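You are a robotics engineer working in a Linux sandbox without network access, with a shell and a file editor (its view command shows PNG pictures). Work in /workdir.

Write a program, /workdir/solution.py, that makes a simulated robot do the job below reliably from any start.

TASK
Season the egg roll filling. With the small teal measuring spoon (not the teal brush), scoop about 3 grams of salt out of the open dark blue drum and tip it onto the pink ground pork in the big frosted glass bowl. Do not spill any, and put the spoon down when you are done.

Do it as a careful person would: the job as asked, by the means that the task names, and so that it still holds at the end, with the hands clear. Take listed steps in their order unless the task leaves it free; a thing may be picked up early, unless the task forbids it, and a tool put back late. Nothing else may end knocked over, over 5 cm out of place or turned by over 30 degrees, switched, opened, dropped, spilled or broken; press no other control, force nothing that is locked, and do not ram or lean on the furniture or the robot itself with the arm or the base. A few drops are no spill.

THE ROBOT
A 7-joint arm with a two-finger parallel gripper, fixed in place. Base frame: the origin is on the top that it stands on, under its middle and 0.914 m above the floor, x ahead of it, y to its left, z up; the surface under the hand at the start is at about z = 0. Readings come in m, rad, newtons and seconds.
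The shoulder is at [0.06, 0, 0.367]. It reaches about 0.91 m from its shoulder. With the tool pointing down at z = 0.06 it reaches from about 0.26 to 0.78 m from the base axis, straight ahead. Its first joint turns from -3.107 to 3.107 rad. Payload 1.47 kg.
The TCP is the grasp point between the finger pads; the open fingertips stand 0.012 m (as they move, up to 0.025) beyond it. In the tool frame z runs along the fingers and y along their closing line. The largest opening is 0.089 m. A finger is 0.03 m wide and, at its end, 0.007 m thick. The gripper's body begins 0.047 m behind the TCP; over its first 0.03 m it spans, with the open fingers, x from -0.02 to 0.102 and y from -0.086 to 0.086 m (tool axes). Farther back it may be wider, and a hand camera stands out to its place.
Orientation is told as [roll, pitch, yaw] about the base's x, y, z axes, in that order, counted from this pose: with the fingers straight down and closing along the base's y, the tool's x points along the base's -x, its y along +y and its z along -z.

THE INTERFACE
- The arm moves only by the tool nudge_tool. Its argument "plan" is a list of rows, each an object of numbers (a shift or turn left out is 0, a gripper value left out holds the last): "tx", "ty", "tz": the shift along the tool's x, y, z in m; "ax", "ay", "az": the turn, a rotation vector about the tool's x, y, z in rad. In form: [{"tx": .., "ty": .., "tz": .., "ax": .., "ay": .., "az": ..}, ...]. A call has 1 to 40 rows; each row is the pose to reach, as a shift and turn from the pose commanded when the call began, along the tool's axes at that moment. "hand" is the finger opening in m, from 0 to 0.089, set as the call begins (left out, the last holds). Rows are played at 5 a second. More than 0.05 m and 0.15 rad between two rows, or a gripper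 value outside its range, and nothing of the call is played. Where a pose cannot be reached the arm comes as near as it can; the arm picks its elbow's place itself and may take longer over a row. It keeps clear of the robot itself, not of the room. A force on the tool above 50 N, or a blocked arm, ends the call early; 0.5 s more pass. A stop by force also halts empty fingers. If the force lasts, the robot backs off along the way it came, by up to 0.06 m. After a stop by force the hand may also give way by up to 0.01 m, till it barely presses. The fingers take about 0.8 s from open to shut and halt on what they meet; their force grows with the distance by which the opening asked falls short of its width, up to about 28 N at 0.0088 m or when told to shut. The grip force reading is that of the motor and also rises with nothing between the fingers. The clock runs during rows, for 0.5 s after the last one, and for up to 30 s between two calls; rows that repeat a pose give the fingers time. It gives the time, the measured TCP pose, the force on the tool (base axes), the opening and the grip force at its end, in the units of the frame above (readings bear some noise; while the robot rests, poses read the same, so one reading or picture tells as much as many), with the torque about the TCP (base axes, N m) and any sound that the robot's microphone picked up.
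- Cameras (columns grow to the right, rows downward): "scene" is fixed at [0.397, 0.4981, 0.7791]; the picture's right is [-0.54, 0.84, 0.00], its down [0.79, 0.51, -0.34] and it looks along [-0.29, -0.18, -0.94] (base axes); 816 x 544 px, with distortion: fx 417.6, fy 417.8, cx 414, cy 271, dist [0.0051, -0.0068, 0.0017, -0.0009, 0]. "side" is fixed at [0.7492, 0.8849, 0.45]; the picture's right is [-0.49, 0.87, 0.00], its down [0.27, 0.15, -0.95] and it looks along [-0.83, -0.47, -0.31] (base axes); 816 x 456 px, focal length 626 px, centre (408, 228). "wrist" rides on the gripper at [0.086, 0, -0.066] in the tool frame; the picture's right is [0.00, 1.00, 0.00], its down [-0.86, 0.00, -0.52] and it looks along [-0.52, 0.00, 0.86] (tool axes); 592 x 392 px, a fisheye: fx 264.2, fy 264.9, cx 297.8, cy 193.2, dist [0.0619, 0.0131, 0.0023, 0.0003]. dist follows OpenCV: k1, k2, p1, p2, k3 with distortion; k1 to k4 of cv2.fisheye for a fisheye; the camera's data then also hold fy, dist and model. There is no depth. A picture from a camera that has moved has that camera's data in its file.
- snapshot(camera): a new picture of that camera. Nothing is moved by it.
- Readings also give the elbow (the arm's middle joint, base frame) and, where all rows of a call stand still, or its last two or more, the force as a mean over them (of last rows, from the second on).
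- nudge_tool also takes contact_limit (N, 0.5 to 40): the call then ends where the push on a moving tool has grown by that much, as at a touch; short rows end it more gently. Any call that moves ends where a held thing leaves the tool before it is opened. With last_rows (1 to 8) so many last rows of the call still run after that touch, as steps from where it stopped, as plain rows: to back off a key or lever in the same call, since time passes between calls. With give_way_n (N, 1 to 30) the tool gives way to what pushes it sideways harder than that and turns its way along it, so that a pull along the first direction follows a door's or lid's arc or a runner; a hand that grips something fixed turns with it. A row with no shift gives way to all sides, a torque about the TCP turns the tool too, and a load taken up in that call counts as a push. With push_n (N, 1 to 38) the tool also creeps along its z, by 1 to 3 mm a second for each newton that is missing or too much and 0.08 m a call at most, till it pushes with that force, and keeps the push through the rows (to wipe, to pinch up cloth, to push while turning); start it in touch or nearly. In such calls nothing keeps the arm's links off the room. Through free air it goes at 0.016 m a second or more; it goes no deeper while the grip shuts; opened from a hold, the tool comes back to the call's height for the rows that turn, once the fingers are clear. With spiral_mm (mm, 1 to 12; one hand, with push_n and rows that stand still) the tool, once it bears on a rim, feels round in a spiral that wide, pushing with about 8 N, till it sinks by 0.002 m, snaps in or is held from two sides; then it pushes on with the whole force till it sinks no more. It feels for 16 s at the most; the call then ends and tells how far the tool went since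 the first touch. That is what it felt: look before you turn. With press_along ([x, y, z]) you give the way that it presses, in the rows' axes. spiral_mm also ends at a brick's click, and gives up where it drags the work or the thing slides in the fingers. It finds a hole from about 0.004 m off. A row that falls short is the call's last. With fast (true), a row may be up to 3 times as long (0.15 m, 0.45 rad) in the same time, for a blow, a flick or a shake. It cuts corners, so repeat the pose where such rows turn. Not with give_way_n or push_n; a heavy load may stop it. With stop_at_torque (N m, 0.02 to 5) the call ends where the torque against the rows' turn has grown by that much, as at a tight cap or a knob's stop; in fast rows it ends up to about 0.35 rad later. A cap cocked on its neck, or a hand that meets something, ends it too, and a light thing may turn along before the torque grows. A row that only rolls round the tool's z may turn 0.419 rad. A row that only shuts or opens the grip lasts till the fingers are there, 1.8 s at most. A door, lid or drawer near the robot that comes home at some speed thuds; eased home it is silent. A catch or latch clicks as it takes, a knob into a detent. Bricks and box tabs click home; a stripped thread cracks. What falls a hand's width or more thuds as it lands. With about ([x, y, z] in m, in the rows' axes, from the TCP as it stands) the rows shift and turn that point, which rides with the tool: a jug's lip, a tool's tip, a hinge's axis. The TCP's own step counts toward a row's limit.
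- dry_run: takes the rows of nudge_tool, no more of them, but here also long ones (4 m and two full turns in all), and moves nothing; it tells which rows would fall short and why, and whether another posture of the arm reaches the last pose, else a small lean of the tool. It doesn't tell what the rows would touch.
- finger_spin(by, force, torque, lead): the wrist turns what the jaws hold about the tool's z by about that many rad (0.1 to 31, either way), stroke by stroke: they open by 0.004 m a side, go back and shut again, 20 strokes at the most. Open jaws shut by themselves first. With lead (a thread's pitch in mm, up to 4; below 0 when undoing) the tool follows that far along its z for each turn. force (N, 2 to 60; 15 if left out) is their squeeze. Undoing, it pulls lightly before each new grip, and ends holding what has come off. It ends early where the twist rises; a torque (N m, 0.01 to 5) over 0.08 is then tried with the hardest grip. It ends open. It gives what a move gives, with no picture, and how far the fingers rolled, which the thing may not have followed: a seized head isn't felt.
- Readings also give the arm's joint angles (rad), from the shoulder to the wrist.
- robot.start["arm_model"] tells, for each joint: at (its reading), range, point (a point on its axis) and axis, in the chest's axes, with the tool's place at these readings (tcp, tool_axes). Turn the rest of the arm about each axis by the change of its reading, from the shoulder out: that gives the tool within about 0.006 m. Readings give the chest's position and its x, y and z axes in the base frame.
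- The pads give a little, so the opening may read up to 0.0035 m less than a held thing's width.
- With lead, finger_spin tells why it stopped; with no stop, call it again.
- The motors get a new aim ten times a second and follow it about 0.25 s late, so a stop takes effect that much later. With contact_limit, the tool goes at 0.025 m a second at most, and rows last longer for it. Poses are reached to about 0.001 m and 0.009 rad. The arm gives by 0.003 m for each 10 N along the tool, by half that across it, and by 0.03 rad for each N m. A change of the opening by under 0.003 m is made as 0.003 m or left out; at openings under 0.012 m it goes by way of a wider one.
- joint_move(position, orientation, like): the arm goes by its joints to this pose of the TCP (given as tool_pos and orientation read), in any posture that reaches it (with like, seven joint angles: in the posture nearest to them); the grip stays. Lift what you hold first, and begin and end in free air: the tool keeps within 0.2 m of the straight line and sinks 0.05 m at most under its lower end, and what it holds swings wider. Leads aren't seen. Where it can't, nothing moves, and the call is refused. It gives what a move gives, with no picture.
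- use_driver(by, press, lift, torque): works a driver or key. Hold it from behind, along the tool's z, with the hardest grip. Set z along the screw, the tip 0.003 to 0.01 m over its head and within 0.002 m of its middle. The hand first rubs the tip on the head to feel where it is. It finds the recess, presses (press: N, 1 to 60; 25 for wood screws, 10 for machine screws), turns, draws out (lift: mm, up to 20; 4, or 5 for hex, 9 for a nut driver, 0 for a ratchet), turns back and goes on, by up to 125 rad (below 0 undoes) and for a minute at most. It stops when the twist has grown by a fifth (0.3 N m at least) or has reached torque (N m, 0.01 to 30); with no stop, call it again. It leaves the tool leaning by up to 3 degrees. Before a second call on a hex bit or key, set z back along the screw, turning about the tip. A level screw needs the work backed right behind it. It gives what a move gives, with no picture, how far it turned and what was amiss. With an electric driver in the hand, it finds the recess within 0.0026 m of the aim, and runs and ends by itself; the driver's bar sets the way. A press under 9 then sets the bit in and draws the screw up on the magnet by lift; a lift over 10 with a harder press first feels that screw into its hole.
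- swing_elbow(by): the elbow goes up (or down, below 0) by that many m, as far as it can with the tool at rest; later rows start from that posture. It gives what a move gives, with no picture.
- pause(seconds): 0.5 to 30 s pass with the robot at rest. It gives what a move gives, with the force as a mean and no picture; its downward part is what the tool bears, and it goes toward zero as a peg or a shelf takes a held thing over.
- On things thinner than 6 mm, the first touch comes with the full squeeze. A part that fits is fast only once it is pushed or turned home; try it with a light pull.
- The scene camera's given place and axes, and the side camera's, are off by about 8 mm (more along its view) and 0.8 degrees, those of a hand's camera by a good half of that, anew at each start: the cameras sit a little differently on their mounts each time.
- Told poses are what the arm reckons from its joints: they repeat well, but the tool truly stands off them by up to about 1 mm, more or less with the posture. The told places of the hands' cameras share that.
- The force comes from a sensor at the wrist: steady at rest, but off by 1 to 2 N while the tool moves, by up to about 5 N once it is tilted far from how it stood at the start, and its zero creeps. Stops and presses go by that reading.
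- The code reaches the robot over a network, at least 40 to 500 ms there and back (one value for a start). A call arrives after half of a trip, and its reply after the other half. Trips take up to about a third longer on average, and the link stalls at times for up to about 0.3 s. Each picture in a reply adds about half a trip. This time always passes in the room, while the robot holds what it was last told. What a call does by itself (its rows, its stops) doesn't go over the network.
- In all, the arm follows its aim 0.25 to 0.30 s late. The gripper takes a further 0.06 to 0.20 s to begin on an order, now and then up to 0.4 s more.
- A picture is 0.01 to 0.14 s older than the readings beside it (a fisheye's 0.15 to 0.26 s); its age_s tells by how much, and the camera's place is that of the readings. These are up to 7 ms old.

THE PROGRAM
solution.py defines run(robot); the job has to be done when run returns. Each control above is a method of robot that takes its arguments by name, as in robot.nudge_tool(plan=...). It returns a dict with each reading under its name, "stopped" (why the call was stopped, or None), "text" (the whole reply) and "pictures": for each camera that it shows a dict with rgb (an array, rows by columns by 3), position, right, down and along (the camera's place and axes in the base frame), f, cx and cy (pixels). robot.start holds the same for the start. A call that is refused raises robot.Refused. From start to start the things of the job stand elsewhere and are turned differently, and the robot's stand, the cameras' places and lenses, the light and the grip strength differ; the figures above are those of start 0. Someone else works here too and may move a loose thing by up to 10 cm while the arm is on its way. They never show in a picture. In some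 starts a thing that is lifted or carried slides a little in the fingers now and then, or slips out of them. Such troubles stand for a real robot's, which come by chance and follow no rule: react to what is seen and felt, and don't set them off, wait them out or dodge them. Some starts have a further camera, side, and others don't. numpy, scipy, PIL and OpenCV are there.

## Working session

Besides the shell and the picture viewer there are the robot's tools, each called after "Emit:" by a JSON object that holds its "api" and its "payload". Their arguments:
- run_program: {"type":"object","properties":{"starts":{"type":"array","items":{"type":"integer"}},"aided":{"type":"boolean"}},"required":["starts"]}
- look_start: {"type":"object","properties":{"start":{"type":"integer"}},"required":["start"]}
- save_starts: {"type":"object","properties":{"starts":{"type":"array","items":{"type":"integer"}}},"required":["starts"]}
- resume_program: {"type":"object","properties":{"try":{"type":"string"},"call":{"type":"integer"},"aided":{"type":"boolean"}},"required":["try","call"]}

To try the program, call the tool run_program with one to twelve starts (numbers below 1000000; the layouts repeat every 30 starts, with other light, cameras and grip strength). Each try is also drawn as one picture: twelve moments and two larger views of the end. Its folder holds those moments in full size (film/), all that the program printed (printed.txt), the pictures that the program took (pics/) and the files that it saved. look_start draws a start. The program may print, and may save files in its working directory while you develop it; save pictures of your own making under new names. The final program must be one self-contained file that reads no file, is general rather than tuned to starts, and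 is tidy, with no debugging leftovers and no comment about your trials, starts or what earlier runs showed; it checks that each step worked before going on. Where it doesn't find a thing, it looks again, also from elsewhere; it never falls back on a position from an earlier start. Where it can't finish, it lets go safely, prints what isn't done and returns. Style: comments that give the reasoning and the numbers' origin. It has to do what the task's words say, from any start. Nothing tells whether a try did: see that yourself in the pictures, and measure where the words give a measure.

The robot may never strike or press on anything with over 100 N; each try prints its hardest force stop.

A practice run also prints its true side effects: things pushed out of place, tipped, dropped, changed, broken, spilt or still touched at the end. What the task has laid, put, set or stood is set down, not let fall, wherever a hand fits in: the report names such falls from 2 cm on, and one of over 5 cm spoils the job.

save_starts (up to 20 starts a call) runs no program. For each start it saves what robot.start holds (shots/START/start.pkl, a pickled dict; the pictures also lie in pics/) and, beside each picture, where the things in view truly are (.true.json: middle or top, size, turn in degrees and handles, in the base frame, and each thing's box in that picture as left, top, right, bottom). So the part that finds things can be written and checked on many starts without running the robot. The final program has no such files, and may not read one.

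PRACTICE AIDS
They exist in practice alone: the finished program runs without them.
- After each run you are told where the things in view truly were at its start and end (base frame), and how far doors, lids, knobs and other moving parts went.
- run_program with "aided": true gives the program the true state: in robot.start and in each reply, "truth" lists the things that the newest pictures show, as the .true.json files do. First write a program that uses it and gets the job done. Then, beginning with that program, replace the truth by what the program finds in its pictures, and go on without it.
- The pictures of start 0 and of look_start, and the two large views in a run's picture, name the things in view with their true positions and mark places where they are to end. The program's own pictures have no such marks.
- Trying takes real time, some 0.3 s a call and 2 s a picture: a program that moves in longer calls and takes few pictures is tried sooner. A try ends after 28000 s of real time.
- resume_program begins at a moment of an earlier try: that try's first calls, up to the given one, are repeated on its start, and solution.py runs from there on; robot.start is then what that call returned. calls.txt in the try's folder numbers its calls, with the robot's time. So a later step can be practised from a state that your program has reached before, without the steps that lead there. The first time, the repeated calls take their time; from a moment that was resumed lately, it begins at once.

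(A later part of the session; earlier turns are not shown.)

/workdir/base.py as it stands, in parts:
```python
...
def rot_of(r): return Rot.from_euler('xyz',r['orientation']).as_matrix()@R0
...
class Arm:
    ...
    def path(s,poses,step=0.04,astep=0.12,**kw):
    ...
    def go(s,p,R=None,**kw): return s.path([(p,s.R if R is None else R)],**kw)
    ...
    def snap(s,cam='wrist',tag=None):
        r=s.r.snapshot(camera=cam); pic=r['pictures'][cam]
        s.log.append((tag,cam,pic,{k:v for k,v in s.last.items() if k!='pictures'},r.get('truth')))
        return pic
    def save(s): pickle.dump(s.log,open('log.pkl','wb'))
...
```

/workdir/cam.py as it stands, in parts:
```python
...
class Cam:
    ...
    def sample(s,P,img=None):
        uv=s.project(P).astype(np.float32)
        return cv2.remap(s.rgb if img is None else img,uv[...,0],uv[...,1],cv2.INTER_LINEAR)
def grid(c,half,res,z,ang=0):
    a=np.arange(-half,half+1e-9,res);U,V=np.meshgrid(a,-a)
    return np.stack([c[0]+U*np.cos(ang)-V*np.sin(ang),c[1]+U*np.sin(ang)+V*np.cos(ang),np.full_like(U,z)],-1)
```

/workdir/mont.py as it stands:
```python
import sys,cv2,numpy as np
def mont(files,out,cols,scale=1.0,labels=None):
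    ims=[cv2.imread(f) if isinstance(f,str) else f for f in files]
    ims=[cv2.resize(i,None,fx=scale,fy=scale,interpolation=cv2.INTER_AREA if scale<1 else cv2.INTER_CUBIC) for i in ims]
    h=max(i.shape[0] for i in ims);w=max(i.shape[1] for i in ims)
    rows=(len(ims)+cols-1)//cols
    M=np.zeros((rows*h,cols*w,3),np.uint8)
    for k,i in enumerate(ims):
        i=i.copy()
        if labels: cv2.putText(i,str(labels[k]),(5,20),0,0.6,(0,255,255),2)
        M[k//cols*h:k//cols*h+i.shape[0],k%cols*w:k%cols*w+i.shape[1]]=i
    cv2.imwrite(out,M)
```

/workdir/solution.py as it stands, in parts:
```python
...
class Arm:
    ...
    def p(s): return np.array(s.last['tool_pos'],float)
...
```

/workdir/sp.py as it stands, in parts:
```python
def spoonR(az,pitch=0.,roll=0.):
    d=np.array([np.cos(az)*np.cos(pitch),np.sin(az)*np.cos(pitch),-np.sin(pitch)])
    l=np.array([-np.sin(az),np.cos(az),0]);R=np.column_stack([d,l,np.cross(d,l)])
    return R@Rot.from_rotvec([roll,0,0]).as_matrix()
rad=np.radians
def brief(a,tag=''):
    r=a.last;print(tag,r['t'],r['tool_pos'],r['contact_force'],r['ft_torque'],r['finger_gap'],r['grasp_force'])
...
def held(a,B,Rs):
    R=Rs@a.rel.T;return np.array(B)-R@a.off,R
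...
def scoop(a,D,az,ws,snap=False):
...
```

View /workdir/v/a.png

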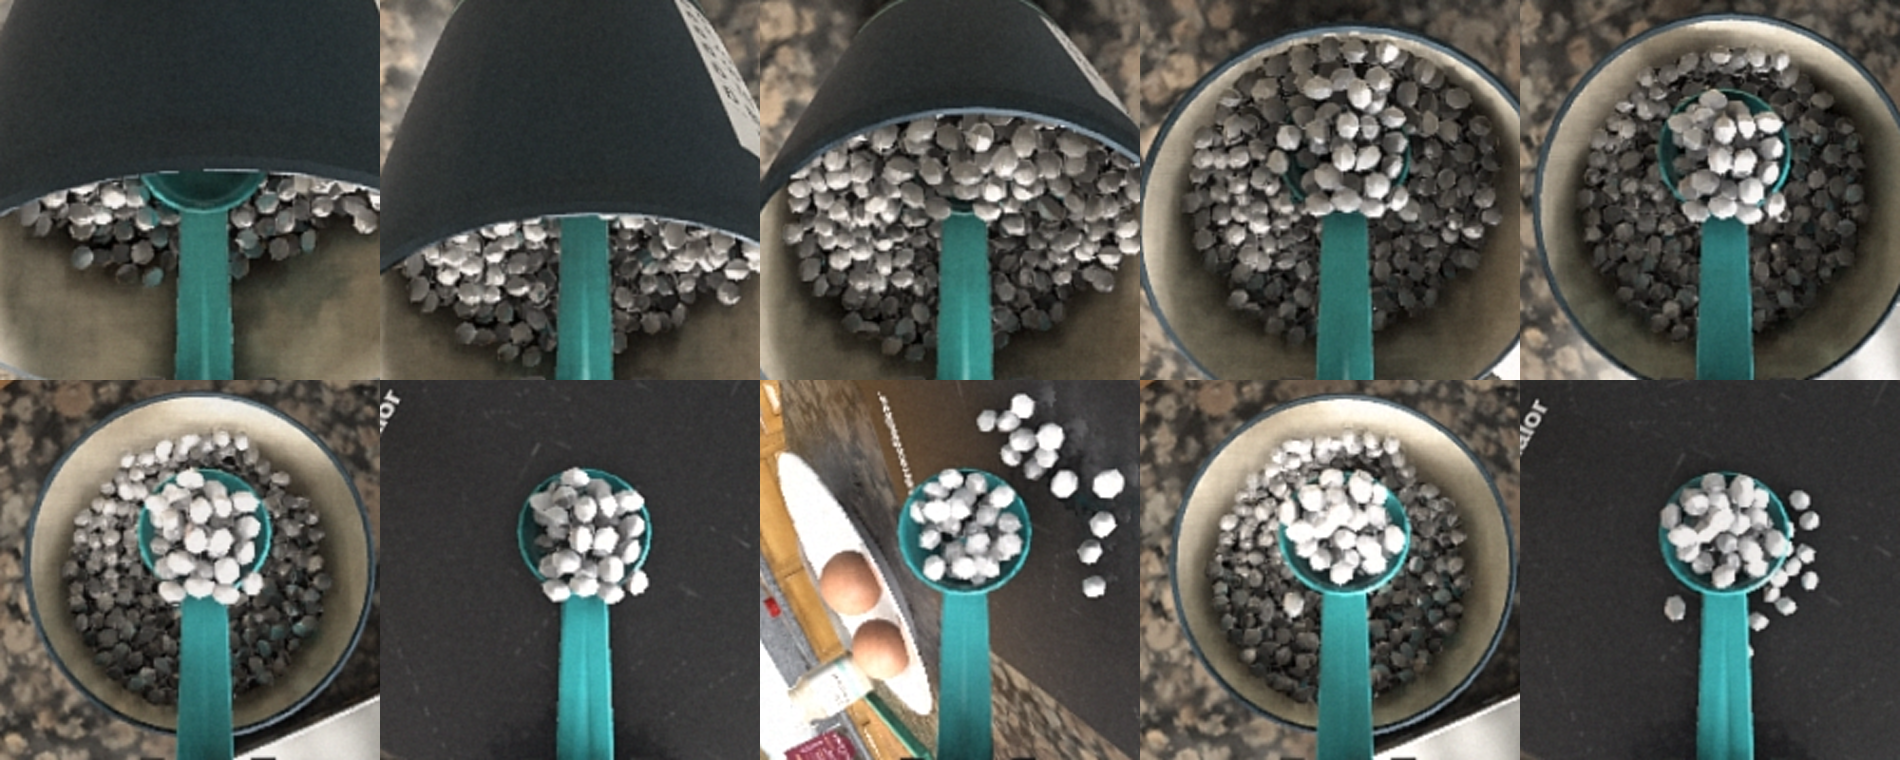

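View /workdir/v/b.png

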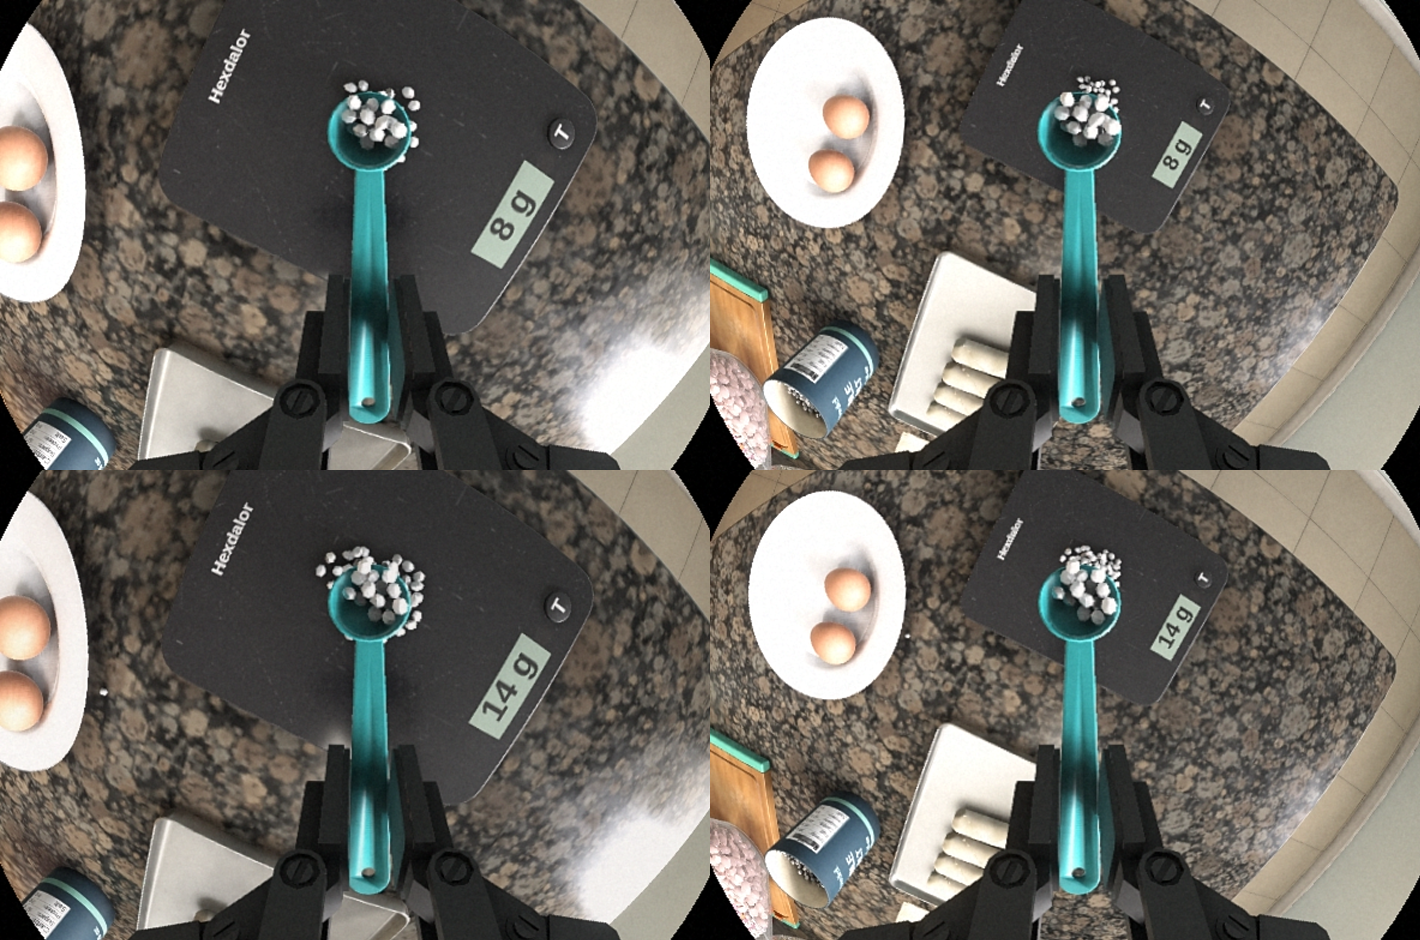

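```bash
cd /workdir; tail -32 runs/008_start38/calls.txt | tr '\n' ';'; cat > e5.py <<'E'
def run(robot):
    a=Arm(robot)
    R=a.R;p=a.p
    a.go(p+[0,0.05,-0.10]);a.snap()
    a.go(p+[0.03,-0.04,-0.13]);a.snap()
    a.go(p+[0.05,0.05,-0.13]);a.snap()
    a.save()
E
cat base.py sp.py e5.py > solution.py
```

```text
23 28.6 s snapshot;24 30.0 s nudge_tool;25 30.1 s snapshot;26 32.1 s nudge_tool;27 38.1 s nudge_tool;28 38.2 s snapshot;29 44.0 s nudge_tool;30 44.1 s snapshot;31 46.7 s nudge_tool;32 46.8 s snapshot;33 50.1 s nudge_tool;34 50.2 s snapshot;35 51.7 s nudge_tool;36 51.7 s snapshot;37 51.9 s snapshot;38 54.5 s nudge_tool;39 54.6 s snapshot;40 55.6 s nudge_tool;41 62.9 s nudge_tool;42 63.0 s snapshot;43 64.6 s nudge_tool;44 70.7 s nudge_tool;45 70.7 s snapshot;46 76.5 s nudge_tool;47 76.6 s snapshot;48 79.1 s nudge_tool;49 79.2 s snapshot;50 82.4 s nudge_tool;51 82.5 s snapshot;52 84.1 s nudge_tool;53 84.1 s snapshot;54 84.2 s snapshot;
```

Emit:
{"api": "resume_program", "payload": {"try": "runs/008_start38", "call": 52}}

```text
start 38: the program ran to its end; ended at 88 s after 6 calls; force stops 0; side effects: spilled 15 ml or g; measuring spoon is still touched; something was spilt; picture: runs/009_start38/film.png
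truly, at the start (base frame, m): teal measuring spoon middle [0.068, 0.462, 0.003], turned -141.0 degrees; salt drum middle [0.26, 0.46, 0.064], turned 0.0 degrees; frosted glass bowl middle [0.02, 0.676, 0.078], turned 0.0 degrees; egg roll middle [0.372, 0.27, 0.018], turned 96.0 degrees; egg roll middle [0.327, 0.27, 0.018], turned 93.0 degrees; egg roll middle [0.282, 0.27, 0.018], turned 90.0 degrees; steel tray middle [0.33, 0.27, 0.009], turned 0.0 degrees; egg roll middle [0.237, 0.27, 0.018], turned 87.0 degrees; egg middle [0.502, 0.527, 0.025], turned -11.0 degrees; egg middle [0.561, 0.529, 0.025], turned -43.0 degrees; white plate middle [0.535, 0.568, 0.012], turned 0.0 degrees; kitchen scale middle [0.67, 0.3, 0.009], turned 0.0 degrees
truly, at the end (base frame, m): teal measuring spoon middle [0.645, 0.339, 0.074], turned -153.0 degrees; salt drum middle [0.26, 0.46, 0.064], turned 0.0 degrees; frosted glass bowl middle [0.02, 0.676, 0.078], turned 0.0 degrees; kitchen scale middle [0.67, 0.3, 0.009], turned 0.0 degrees; kitchen scale tare button middle [0.725, 0.214, 0.019], slid to -0.0 (shut 0.0, open 0.002); egg middle [0.561, 0.529, 0.025], turned -43.0 degrees; egg middle [0.502, 0.527, 0.025], turned -11.0 degrees; white plate middle [0.535, 0.568, 0.012], turned 0.0 degrees; egg roll middle [0.372, 0.27, 0.018], turned 96.0 degrees; egg roll middle [0.327, 0.27, 0.018], turned 93.0 degrees; steel tray middle [0.33, 0.27, 0.009], turned 0.0 degrees; egg roll middle [0.282, 0.27, 0.018], turned 90.0 degrees; egg roll middle [0.237, 0.27, 0.018], turned 87.0 degrees
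truly, parts that move: kitchen scale tare button slides from 0 (shut) to 2 (open) mm: -0 at the start, -0 to -0 on the way, -0 at the end
```

```bash
cd /workdir; python3 -c "
from mont import *
from cam import *
import pickle
L=pickle.load(open('runs/009_start38/log.pkl','rb'))
mont([Cam(l[2]).sample(grid((0.675,0.31),0.045,0.00015,0.022))[...,::-1] for l in L],'v/a.png',3,1)
"
```

```text
(no output)
```

View /workdir/v/a.png

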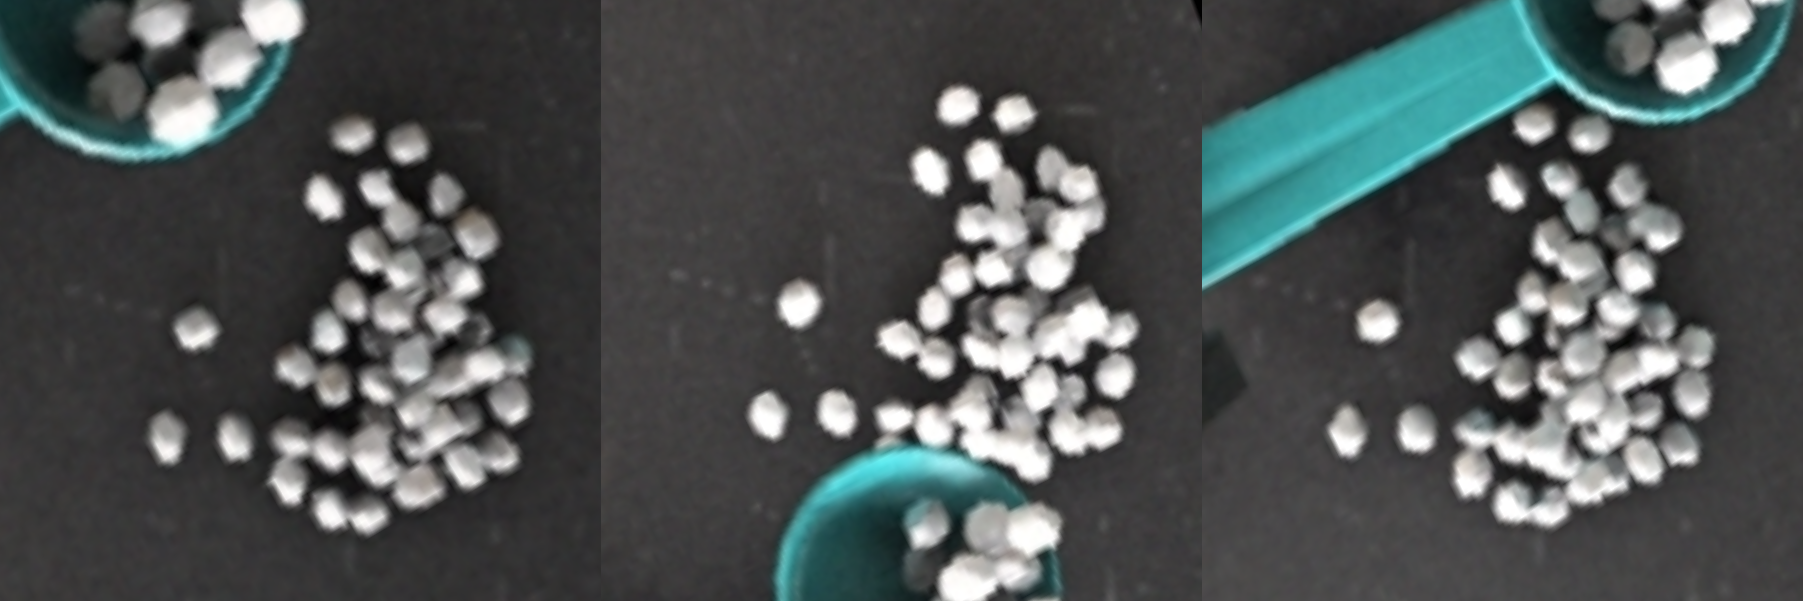

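```bash
cd /workdir; head -14 runs/008_start38/calls.txt | tr '\n' ';'; cat > e6.py <<'E'
def resumed(a):
    a.off=np.array([0.0563,0,0.0528]);al=rad(25)
    a.rel=np.array([[np.cos(al),0,np.sin(al)],[0,-1,0],[np.sin(al),0,-np.cos(al)]])
def run(robot):
    a=Arm(robot);resumed(a)
    D=np.array([0.26,0.46,0])
    az=np.arctan2(D[1],D[0]-0.06)
    for k,(dz,S) in enumerate([(0.009,(0.63,0.26)),(0.006,(0.63,0.34)),(0.006,(0.70,0.34)),(0.004,(0.69,0.28))]):
        S=np.array([*S,0]);az2=np.arctan2(S[1],S[0]-0.06)
        scoop(a,D,az,[(-0.015,0.115,55),(-0.003,0.083+dz,55),(0.016,0.079+dz,42),(0.019,0.092+dz,33),(0.019,0.112,22),(0.016,0.128,10),(0.005,0.145,0)])
        a.path([held(a,D+[0,0,0.19],spoonR(az))],step=0.02)
        a.path([held(a,S+[0,0,0.19],spoonR(az2)),held(a,S+[0,0,0.10],spoonR(az2))],step=0.03);a.snap(tag='s0')
        for th,ro,z in [(20,60,0.08),(35,90,0.08),(40,105,0.09),(40,120,0.10),(40,135,0.12),(38,155,0.14)]:
            a.path([held(a,S+[0,0,z],spoonR(az2,rad(th),rad(-ro)))],astep=0.12);a.snap(tag=(th,ro))
        brief(a)
        a.path([held(a,S+[0,0,0.14],spoonR(az2,rad(30),rad(-70))),held(a,S+[0,0,0.10],spoonR(az2,rad(10)))])
        a.path([held(a,S+[-0.02,0.04,0.06],spoonR(az2,rad(10)))]);a.snap(tag='s2')
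        a.path([held(a,S+[-0.03,0,0.2],spoonR(az2,rad(10)))])
    a.save()
E
cat base.py sp.py e6.py > solution.py
```

```text
1 0.8 s nudge_tool;2 6.4 s nudge_tool;3 8.2 s nudge_tool;4 8.2 s snapshot;5 10.4 s nudge_tool;6 11.2 s nudge_tool;7 13.4 s nudge_tool;8 13.5 s snapshot;9 15.1 s nudge_tool;10 15.2 s snapshot;11 18.1 s nudge_tool;12 18.1 s snapshot;13 19.2 s nudge_tool;14 21.4 s nudge_tool;
```

Emit:
{"api": "resume_program", "payload": {"try": "runs/008_start38", "call": 9, "aided": true}}

```text
start 38: the program ran to its end; ended at 154 s after 96 calls; force stops 0; side effects: spilled 14 ml or g; measuring spoon is still touched; something was spilt; picture: runs/010_start38/film.png
truly, at the start (base frame, m): teal measuring spoon middle [0.068, 0.462, 0.003], turned -141.0 degrees; salt drum middle [0.26, 0.46, 0.064], turned 0.0 degrees; frosted glass bowl middle [0.02, 0.676, 0.078], turned 0.0 degrees; egg roll middle [0.372, 0.27, 0.018], turned 96.0 degrees; egg roll middle [0.327, 0.27, 0.018], turned 93.0 degrees; egg roll middle [0.282, 0.27, 0.018], turned 90.0 degrees; steel tray middle [0.33, 0.27, 0.009], turned 0.0 degrees; egg roll middle [0.237, 0.27, 0.018], turned 87.0 degrees; egg middle [0.502, 0.527, 0.025], turned -11.0 degrees; egg middle [0.561, 0.529, 0.025], turned -43.0 degrees; white plate middle [0.535, 0.568, 0.012], turned 0.0 degrees; kitchen scale middle [0.67, 0.3, 0.009], turned 0.0 degrees
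truly, at the end (base frame, m): teal measuring spoon middle [0.613, 0.259, 0.203], turned -156.0 degrees; salt drum middle [0.26, 0.46, 0.064], turned 0.0 degrees; frosted glass bowl middle [0.02, 0.676, 0.078], turned 0.0 degrees; kitchen scale middle [0.67, 0.3, 0.009], turned 0.0 degrees; kitchen scale tare button middle [0.725, 0.214, 0.019], slid to -0.0 (shut 0.0, open 0.002); egg roll middle [0.372, 0.27, 0.018], turned 96.0 degrees; egg roll middle [0.327, 0.27, 0.018], turned 93.0 degrees; egg middle [0.561, 0.529, 0.025], turned -43.0 degrees; steel tray middle [0.33, 0.27, 0.009], turned 0.0 degrees; egg middle [0.502, 0.527, 0.025], turned -11.0 degrees; egg roll middle [0.282, 0.27, 0.018], turned 90.0 degrees; white plate middle [0.535, 0.568, 0.012], turned 0.0 degrees; egg roll middle [0.237, 0.27, 0.018], turned 87.0 degrees
truly, parts that move: kitchen scale tare button slides from 0 (shut) to 2 (open) mm: -0 at the start, -0 to -0 on the way, -0 at the end
refit [0.0563 0.     0.0528] [ 0.0556 -0.001   0.0531]
 25.1 [0.2339, 0.3965, 0.1697] [0.7, 0.0, -0.5] [0.02, 0.09, 0.04] 0.0154 28.2
 40.6 [0.5609, 0.2405, 0.1677] [0.3, -0.3, -0.7] [-0.01, -0.11, 0.06] 0.0154 27.6
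refit [ 0.0556 -0.001   0.0531] [ 0.056  -0.0007  0.0532]
 58.5 [0.2332, 0.3962, 0.1691] [0.5, 0.2, -0.1] [-0.03, 0.07, 0.02] 0.0154 27.4
 73.8 [0.5629, 0.314, 0.168] [0.1, 0.0, -0.7] [0.01, -0.07, 0.03] 0.0154 28.0
refit [ 0.056  -0.0007  0.0532] [ 0.0562 -0.001   0.053 ]
 92.5 [0.234, 0.3965, 0.1696] [0.8, 0.3, 0.1] [-0.09, 0.09, 0.03] 0.0154 28.0
 110.2 [0.6323, 0.3163, 0.1677] [0.4, 0.1, -0.6] [0.02, -0.09, 0.02] 0.0154 27.6
refit [ 0.0562 -0.001   0.053 ] [ 0.0561 -0.0008  0.0534]
 129.8 [0.2344, 0.396, 0.1691] [1.3, -0.6, -0.8] [0.05, 0.11, 0.06] 0.0154 28.0
 145.9 [0.6198, 0.2617, 0.1675] [0.8, 0.2, -0.6] [0.02, -0.1, 0.01] 0.0154 27.5
```

```bash
cd /workdir; python3 -c "
from mont import *
from cam import *
import pickle,glob
L=pickle.load(open(sorted(glob.glob('runs/*/log.pkl'))[-1],'rb'))
mont([l[2]['rgb'][60:160,250:350,::-1] for l in L if l[0] not in('s2','full')],'v/a.png',7,2.6)
mont([Cam(l[2]).sample(grid((0.68,0.29),0.11,0.0004,0.02))[...,::-1] for l in L if l[0]=='s2'],'v/b.png',4,0.9)
"
```

```text
(no output)
```

View /workdir/v/a.png

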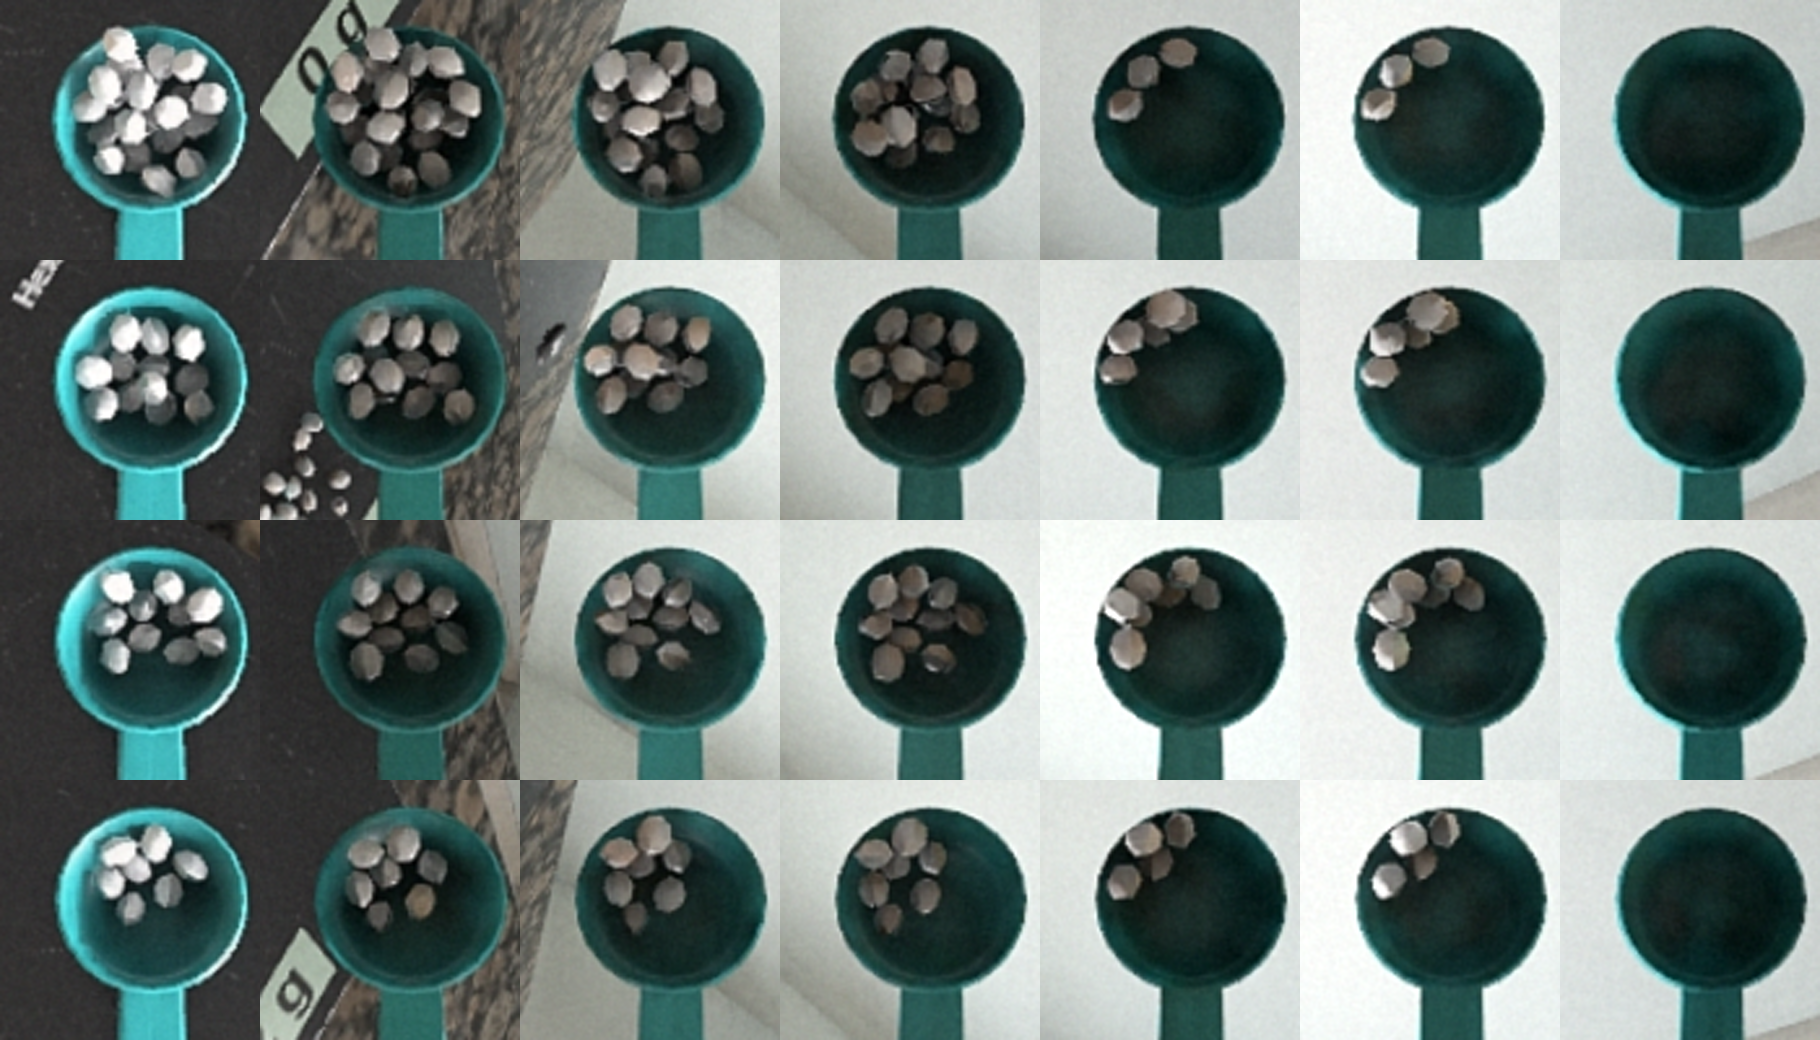

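View /workdir/v/b.png

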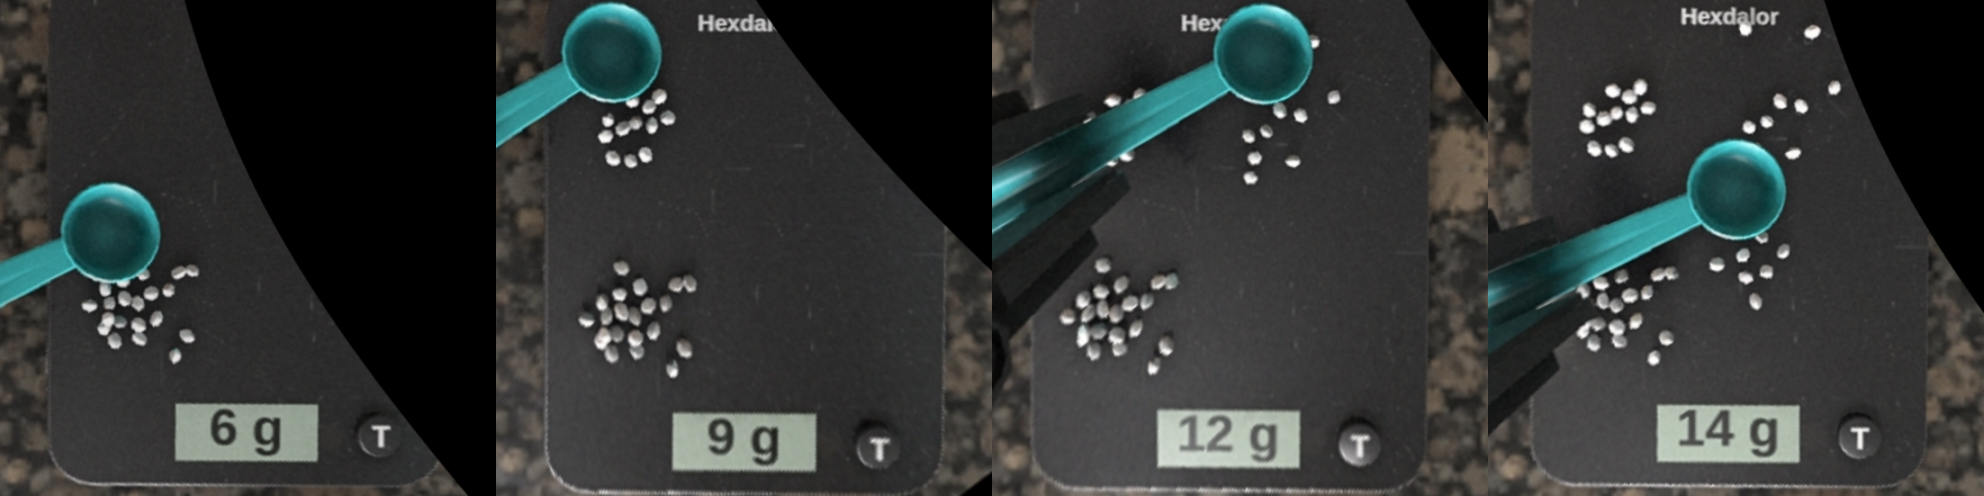

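```bash
cd /workdir
cat > kin.py <<'E'
import numpy as np
from scipy.spatial.transform import Rotation as Rot
class Kin:
    def __init__(s,start):
        m=start['arm_model'];ch=np.array(start['chest position']);A=np.array(start['chest axes']).T
        s.q0=np.array(m['at']);s.lo,s.hi=np.array(m['range']).T
        s.pt=np.array(m['point'])@A.T+ch;s.ax=np.array(m['axis'])@A.T;s.ax/=np.linalg.norm(s.ax,axis=1)[:,None]
        s.tcp=A@m['tcp']+ch;s.R=A@np.array(m['tool_axes']).T
        s.K=np.array([[[0,-a[2],a[1]],[a[2],0,-a[0]],[-a[1],a[0],0]] for a in s.ax]);s.K2=s.K@s.K
    def fk(s,q):
        d=q-s.q0;Rj=np.eye(3)+np.sin(d)[:,None,None]*s.K+(1-np.cos(d))[:,None,None]*s.K2
        R=np.eye(3);t=np.zeros(3);P=[];A=[]
        for i in range(7):
            P.append(R@s.pt[i]+t);A.append(R@s.ax[i])
            R=R@Rj[i];t=P[-1]-R@s.pt[i]
        return R@s.tcp+t,R@s.R,np.array(P),np.array(A)
E
python3 -c "
from kin import *
from base import rot_of
import pickle
np.set_printoptions(precision=2,suppress=True,linewidth=150)
k=Kin(pickle.load(open('shots/8/start.pkl','rb')))
for r in ('010_start38','008_start38'):
  L=pickle.load(open(f'runs/{r}/log.pkl','rb'))
  for l in L[:13]:
    q=np.array(l[3]['joint angles']);p,R,P,A=k.fk(q)
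    print(l[0],q,(p-l[3]['tool_pos'])*1000,Rot.from_matrix(R.T@rot_of(l[3])).magnitude().__round__(3),l[3]['elbow'])
"
```

```text
full [ 0.65  0.08  0.34  2.67 -0.81 -0.05  0.65] [ 0.29 -0.61 -0.29] 0.002 [0.108, 0.0589, 0.6551]
s0 [ 0.3   0.48  0.05  2.26 -0.45 -0.03  0.36] [0.15 0.77 0.24] 0.002 [0.2321, 0.0571, 0.603]
(20, 60) [ 1.19  0.82 -0.49  1.82 -0.84  0.88  0.61] [-0.46  0.46  0.27] 0.0 [0.175, 0.2189, 0.532]
(35, 90) [ 1.29  1.   -0.51  1.73 -1.02  1.1   0.38] [ 0.29 -0.58  0.41] 0.003 [0.1591, 0.2539, 0.486]
(40, 105) [ 1.37  1.03 -0.56  1.81 -1.2   1.11  0.35] [-0.21 -0.48 -0.07] 0.003 [0.1411, 0.2628, 0.481]
(40, 120) [ 1.47  1.1  -0.62  1.9  -1.39  1.14  0.44] [ 0.05 -0.19 -0.07] 0.001 [0.119, 0.276, 0.4631]
(40, 135) [ 1.57  1.16 -0.7   2.01 -1.58  1.16  0.54] [0.07 0.18 0.33] 0.001 [0.0939, 0.285, 0.4459]
(38, 155) [ 1.65  1.33 -0.76  2.12 -1.78  1.28  0.69] [-0.13 -0.04  0.28] 0.001 [0.0731, 0.2951, 0.401]
s2 [ 0.56  0.56 -0.05  2.12  0.02  0.2   0.07] [0.23 0.41 0.12] 0.002 [0.23, 0.104, 0.5879]
full [ 0.98  0.06  0.12  2.73 -0.28 -0.08  0.21] [0.28 0.   0.41] 0.002 [0.094, 0.0609, 0.656]
s0 [ 0.53  0.55  0.01  2.14  0.    0.01 -0.  ] [-0.03  0.62  0.38] 0.001 [0.2301, 0.1, 0.5901]
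(20, 60) [ 1.49  1.06 -0.8   1.7  -0.41  0.76  0.32] [ 0.32 -0.34  0.46] 0.003 [0.119, 0.269, 0.4789]
(35, 90) [ 1.58  1.24 -0.84  1.61 -0.65  0.91  0.13] [ 0.3  -0.2  -0.02] 0.002 [0.0959, 0.2891, 0.429]
pre [ 0.96  0.72  0.75  2.32 -1.77  0.85  2.46] [0.17 0.37 0.42] 0.002 [0.159, 0.202, 0.5617]
shut [ 0.96  0.74  0.73  2.31 -1.81  0.84  2.48] [ 0.21 -0.32 -0.1 ] 0.002 [0.161, 0.2058, 0.557]
lift [ 0.62 -0.12  1.11  2.5  -0.72  0.53  1.65] [-0.43 -0.3  -0.14] 0.001 [0.0248, 0.0319, 0.661]
(-0.005, 0.08, 60) [ 0.73  0.85  0.6   1.44 -0.36  1.6   0.24] [0.37 0.3  0.46] 0.003 [0.2258, 0.189, 0.5261]
(0.018, 0.076, 47) [ 0.63  0.7   0.64  1.72 -0.39  1.26  0.27] [-0.4  -0.22 -0.09] 0.002 [0.219, 0.1561, 0.5641]
(0.021, 0.09, 37) [ 0.53  0.54  0.68  1.96 -0.38  1.    0.26] [ 0.18 -0.17  0.36] 0.001 [0.203, 0.1219, 0.598]
(0.021, 0.112, 22) [ 0.41  0.31  0.74  2.29 -0.36  0.61  0.25] [-0.21  0.42  0.33] 0.002 [0.1621, 0.082, 0.6342]
(0.016, 0.128, 10) [ 0.35  0.17  0.76  2.53 -0.36  0.24  0.26] [-0.22  0.08 -0.14] 0.001 [0.128, 0.0628, 0.6499]
(0.005, 0.145, 0) [ 0.63  0.09  0.36  2.68 -0.77 -0.06  0.61] [-0.5  -0.08 -0.25] 0.001 [0.109, 0.0589, 0.6549]
s0 [ 0.37  0.7   0.05  2.   -0.36  0.01  0.29] [0.44 0.   0.28] 0.002 [0.273, 0.086, 0.5571]
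s1 [-0.36  1.22  0.7   1.42  0.49  0.95 -0.19] [ 0.41 -0.1   0.47] 0.002 [0.3431, -0.07, 0.429]
s1 [0.04 1.6  0.56 0.35 0.36 1.65 0.55] [ 0.17 -0.06 -0.66] 0.002 [0.3511, 0.038, 0.315]
s2 [ 0.33  0.68  0.14  1.86 -0.2   0.36  0.13] [-0.41  1.24  0.51] 0.001 [0.2689, 0.0802, 0.5631]
```

```bash
mkdir -p /workdir/src; cd /workdir/src; cat > a_head.py <<'E'
import cv2
import numpy as np
from scipy import ndimage
from scipy.optimize import least_squares
from scipy.spatial.transform import Rotation

rad = np.radians
UP = np.array([0.0, 0.0, 1.0])
E
cat > b_geom.py <<'E'


class Trouble(Exception):
    """A step of the job failed in a way that trying again has not mended."""


# ------------------------------------------------------------------ geometry

class Pose:
    """A place p and axes R (as columns); a @ b is b given in the frame of a."""

    def __init__(self, p, R):
        self.p, self.R = np.asarray(p, float), np.asarray(R, float)

    def __matmul__(self, other):
        return Pose(self.p + self.R @ other.p, self.R @ other.R)

    def inv(self):
        return Pose(-self.R.T @ self.p, self.R.T)

    def apply(self, points):
        return np.asarray(points, float) @ self.R.T + self.p

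    def shifted(self, by):
        return Pose(self.p + by, self.R)

    def at_height(self, z):
        return Pose([self.p[0], self.p[1], z], self.R)


def turn(vector):
    return Rotation.from_rotvec(vector).as_matrix()


def turn_vector(R):
    return Rotation.from_matrix(R).as_rotvec()


def heading(azimuth):
    return np.array([np.cos(azimuth), np.sin(azimuth), 0.0])


def azimuth_of(v):
    return np.arctan2(v[1], v[0])


def wrap(angle):
    return (angle + np.pi) % (2 * np.pi) - np.pi


def level(xy, z):
    return np.array([xy[0], xy[1], z], float)


def apart(a, b):
    """Distance of two places as seen from above."""
    return float(np.hypot(a[0] - b[0], a[1] - b[1]))


def spoon_axes(azimuth, dip=0.0, roll=0.0):
    """x runs from the handle to the cup and dips below level; z is the way the cup opens."""
    return turn(UP * azimuth) @ turn([0, dip, 0]) @ turn([roll, 0, 0])


def tool_axes(azimuth, lean=0.0, roll=0.0):
    """Fingers down with the camera towards the azimuth; a lean points the fingers that way."""
    return turn(UP * azimuth) @ turn([roll, 0, 0]) @ turn([0, -lean, 0]) @ np.diag([1.0, -1, -1])


def fill_in(poses, step, turn_step):
    """The poses after the first, with as many between them as the two step sizes ask for."""
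    dense = []
    for a, b in zip(poses, poses[1:]):
        swing = turn_vector(a.R.T @ b.R)
        n = max(1, int(np.ceil(max(np.linalg.norm(b.p - a.p) / step, np.linalg.norm(swing) / turn_step))))
        dense += [Pose(a.p + (b.p - a.p) * i / n, a.R @ turn(swing * i / n)) for i in range(1, n + 1)]
    return dense


def plane_grid(centre, half, cell, z):
    """Points of a level square about the centre, indexed [x, y]."""
    steps = np.arange(-round(half / cell), round(half / cell) + 1) * cell
    x, y = np.meshgrid(centre[0] + steps, centre[1] + steps, indexing="ij")
    return np.stack([x, y, np.full_like(x, z)], -1)
E
cat > c_arm.py <<'E'


# ------------------------------------------------------------------ the arm

class Kinematics:
    """The arm's own model, worked on many postures (rows of q) at once."""

    SPARE = 0.10   # rad kept from each joint's stop, as the arm picks its elbow a little otherwise

    def __init__(self, start):
        model = start["arm_model"]
        chest = Pose(start["chest position"], np.array(start["chest axes"]).T)
        self.q0 = np.array(model["at"])
        self.low, self.high = np.array(model["range"]).T
        self.points = chest.apply(model["point"])
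        axes = np.array(model["axis"]) @ chest.R.T
        self.axes = axes / np.linalg.norm(axes, axis=1, keepdims=True)
        self.tool = chest @ Pose(model["tcp"], np.array(model["tool_axes"]).T)
        self.cross = np.array([np.cross(np.eye(3), a) for a in self.axes])
        self.shoulder = self.points[1]

    def forward(self, q):
        """Tool places, tool axes, and each joint's point and axis."""
        R, t = np.tile(np.eye(3), (len(q), 1, 1)), np.zeros((len(q), 3))
        points, axes = [], []
        for i, K in enumerate(self.cross):
            points.append(R @ self.points[i] + t)
            axes.append(R @ self.axes[i])
            angle = (q[:, i] - self.q0[i])[:, None, None]
            R = R @ (np.eye(3) + np.sin(angle) * K + (1 - np.cos(angle)) * (K @ K))
            t = points[-1] - R @ self.points[i]
        return R @ self.tool.p + t, R @ self.tool.R, np.stack(points, 1), np.stack(axes, 1)

    def solve(self, q, p, R, rounds, ease=0.0):
        """Damped least squares from q towards the poses (p, R): postures, and which got there.

        With ease, the spare joint is used to draw the arm to the middle of its ranges."""
        lever = 0.25   # m: makes a turn comparable with a shift
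        middle, span = (self.high + self.low) / 2, (self.high - self.low) / 2
        for i in range(rounds + 1):
            at, axes_now, points, axes = self.forward(q)
            error = np.hstack([p - at, lever * turn_vector(R @ axes_now.transpose(0, 2, 1))])
            size = np.linalg.norm(error, axis=1, keepdims=True)
            if i == rounds:
                return q, size[:, 0] < 0.002
            error *= np.minimum(1, 0.08 / (size + 1e-9))
            J = np.concatenate([np.cross(axes, at[:, None] - points), lever * axes], 2)
            inverse = J @ np.linalg.inv(J.transpose(0, 2, 1) @ J + 1e-4 * np.eye(6))
            pull = -ease * (i < rounds - 3) * ((q - middle) / span) ** 3 * [1, 1, 6, 1, 1, 1, 1]
            error -= np.einsum("nji,nj->ni", J, pull)
            change = np.clip(np.einsum("nji,ni->nj", inverse, error) + pull, -0.4, 0.4)
            q = np.clip(q + change, self.low + self.SPARE, self.high - self.SPARE)

    def seeds(self, place):
        """Elbow-up postures facing the place, with the wrist wound in each of its ways."""
        facing = azimuth_of(place - self.shoulder)
        return np.array([[facing, 0.4, 0, 1.9, fore, 0.9, spin]
                         for fore in (-1.5, 0, 1.5) for spin in (-2.1, 0, 2.1)])

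    def trace(self, q, path):
        """Follows the path from each posture. Gives the postures [pose, start, joint] and how
        freely each start does it: the least distance to a stop in rad, or -1 where it can't."""
        track, good = [], np.ones(len(q), bool)
        for pose in path:
            new, there = self.solve(q, pose.p, pose.R, 3)
            good &= there & (np.abs(new - q).max(1) < 0.6)
            q = new
            track.append(q)
            if not good.any():
                break
        track = np.array(track)
        freedom = np.minimum(track - self.low, self.high - track)
        freedom[..., 3] = np.minimum(freedom[..., 3] + 0.15, track[..., 3] - 0.3)   # 0.3: elbow straight
        return track, np.where(good, freedom.min((0, 2)), -1.0)


class Arm:
    """Moves the tool through poses given in the base frame and keeps the latest readings."""

    FINGERS_DOWN = np.diag([-1.0, 1, -1])   # the tool's axes at orientation zero

    def __init__(self, robot):
        self.robot = robot
        self.reading = robot.start
        self.model = Kinematics(robot.start)

    @property
    def pose(self):
        turned = Rotation.from_euler("xyz", self.reading["orientation"]).as_matrix()
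        return Pose(self.reading["tool_pos"], turned @ self.FINGERS_DOWN)

    @property
    def joints(self):
        return np.array(self.reading["joint angles"])

    @property
    def gap(self):
        return self.reading["finger_gap"]

    def rows(self, poses):
        back = self.pose.inv()
        steps = [back @ pose for pose in poses]
        return [dict(zip(("tx", "ty", "tz", "ax", "ay", "az"), map(float, [*s.p, *turn_vector(s.R)])))
                for s in steps]

    def move(self, poses, step=0.04, turn_step=0.12, **options):
        """Goes through the poses, one step each 0.2 s. Gives why it was stopped, or None."""
        dense = fill_in([self.pose] + list(poses), step, turn_step)
        for first in range(0, len(dense), 40):
            self.reading = self.robot.nudge_tool(plan=self.rows(dense[first:first + 40]), **options)
            if self.reading["stopped"]:
                return self.reading["stopped"]
        return None

    def is_at(self, pose, within=0.005):
        off = self.pose.inv() @ pose
        return np.linalg.norm(off.p) < within and np.linalg.norm(turn_vector(off.R)) < 8 * within

    def can_follow(self, poses):
        """The arm's own word on whether it gets through the poses from where it stands."""
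        dense = fill_in([self.pose] + list(poses), 0.5, 0.8)
        try:
            answer = self.robot.dry_run(plan=self.rows(dense[:40]))
        except self.robot.Refused:
            return False
        return not answer.get("would fall short")

    def swing_to(self, pose, posture):
        """Goes by the joints, high over the counter. Gives whether it got there."""
        turned = Rotation.from_matrix(pose.R @ self.FINGERS_DOWN.T).as_euler("xyz")
        try:
            self.reading = self.robot.joint_move(position=pose.p.tolist(), orientation=turned.tolist(),
                                                 like=posture.tolist())
        except self.robot.Refused:
            return False
        return self.is_at(pose, 0.01)

    def set_gap(self, gap):
        self.reading = self.robot.nudge_tool(plan=[{"tx": 0.0}] * 3, hand=gap)
E
cat > ../e7.py <<'E'

import pickle
def view_pose(arm,target,offset,swivel,height):
    sh=arm.model.shoulder
    az=azimuth_of(target-sh);r=np.clip(apart(target,sh),0.40,0.66)
    eye=level(sh+r*heading(az),height)
    lean=rad(17)+np.arctan2((target-eye)@heading(az+swivel),height-0.05)
    R=tool_axes(az+swivel,lean)
    return Pose(eye+offset-R@[0.086,0,-0.066],R)
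def run(robot):
    arm=Arm(robot)
    T={t['name']:np.array(t['centre']) for t in robot.start['truth']}
    D=T['salt drum'];B=T['frosted glass bowl'];S=T.get('teal measuring spoon',(D+B)/2)
    arm.move([arm.pose.at_height(0.38)],hand=0.089)
    for k,(tg,sw) in enumerate([(B*0.8+D*0.2,-0.5),(D,0.5),(S,0)]):
        for j in range(3):
            P=view_pose(arm,tg,0.04*heading(j*2.094+k*0.7),sw,0.47)
            if j==0:
                q,ok=arm.model.solve(np.vstack([arm.joints,arm.model.seeds(P.p)]),P.p,P.R,30,0.3)
                q=q[ok];q=q[np.argmin(np.abs(q[:,[2,4,6]]).sum(1))]
                t=arm.reading['t'];g=arm.swing_to(P,q)
                if not g or np.abs(arm.joints-q).max()>0.3: print(g,round(arm.reading['t']-t,1),q.round(2),arm.joints)
            else:
                s=arm.move([P])
                if s or not arm.is_at(P): print('short',s)
            robot.snapshot(camera='wrist')
E
cat a_head.py b_geom.py c_arm.py ../e7.py > ../solution.py
```

```text
(no output)
```

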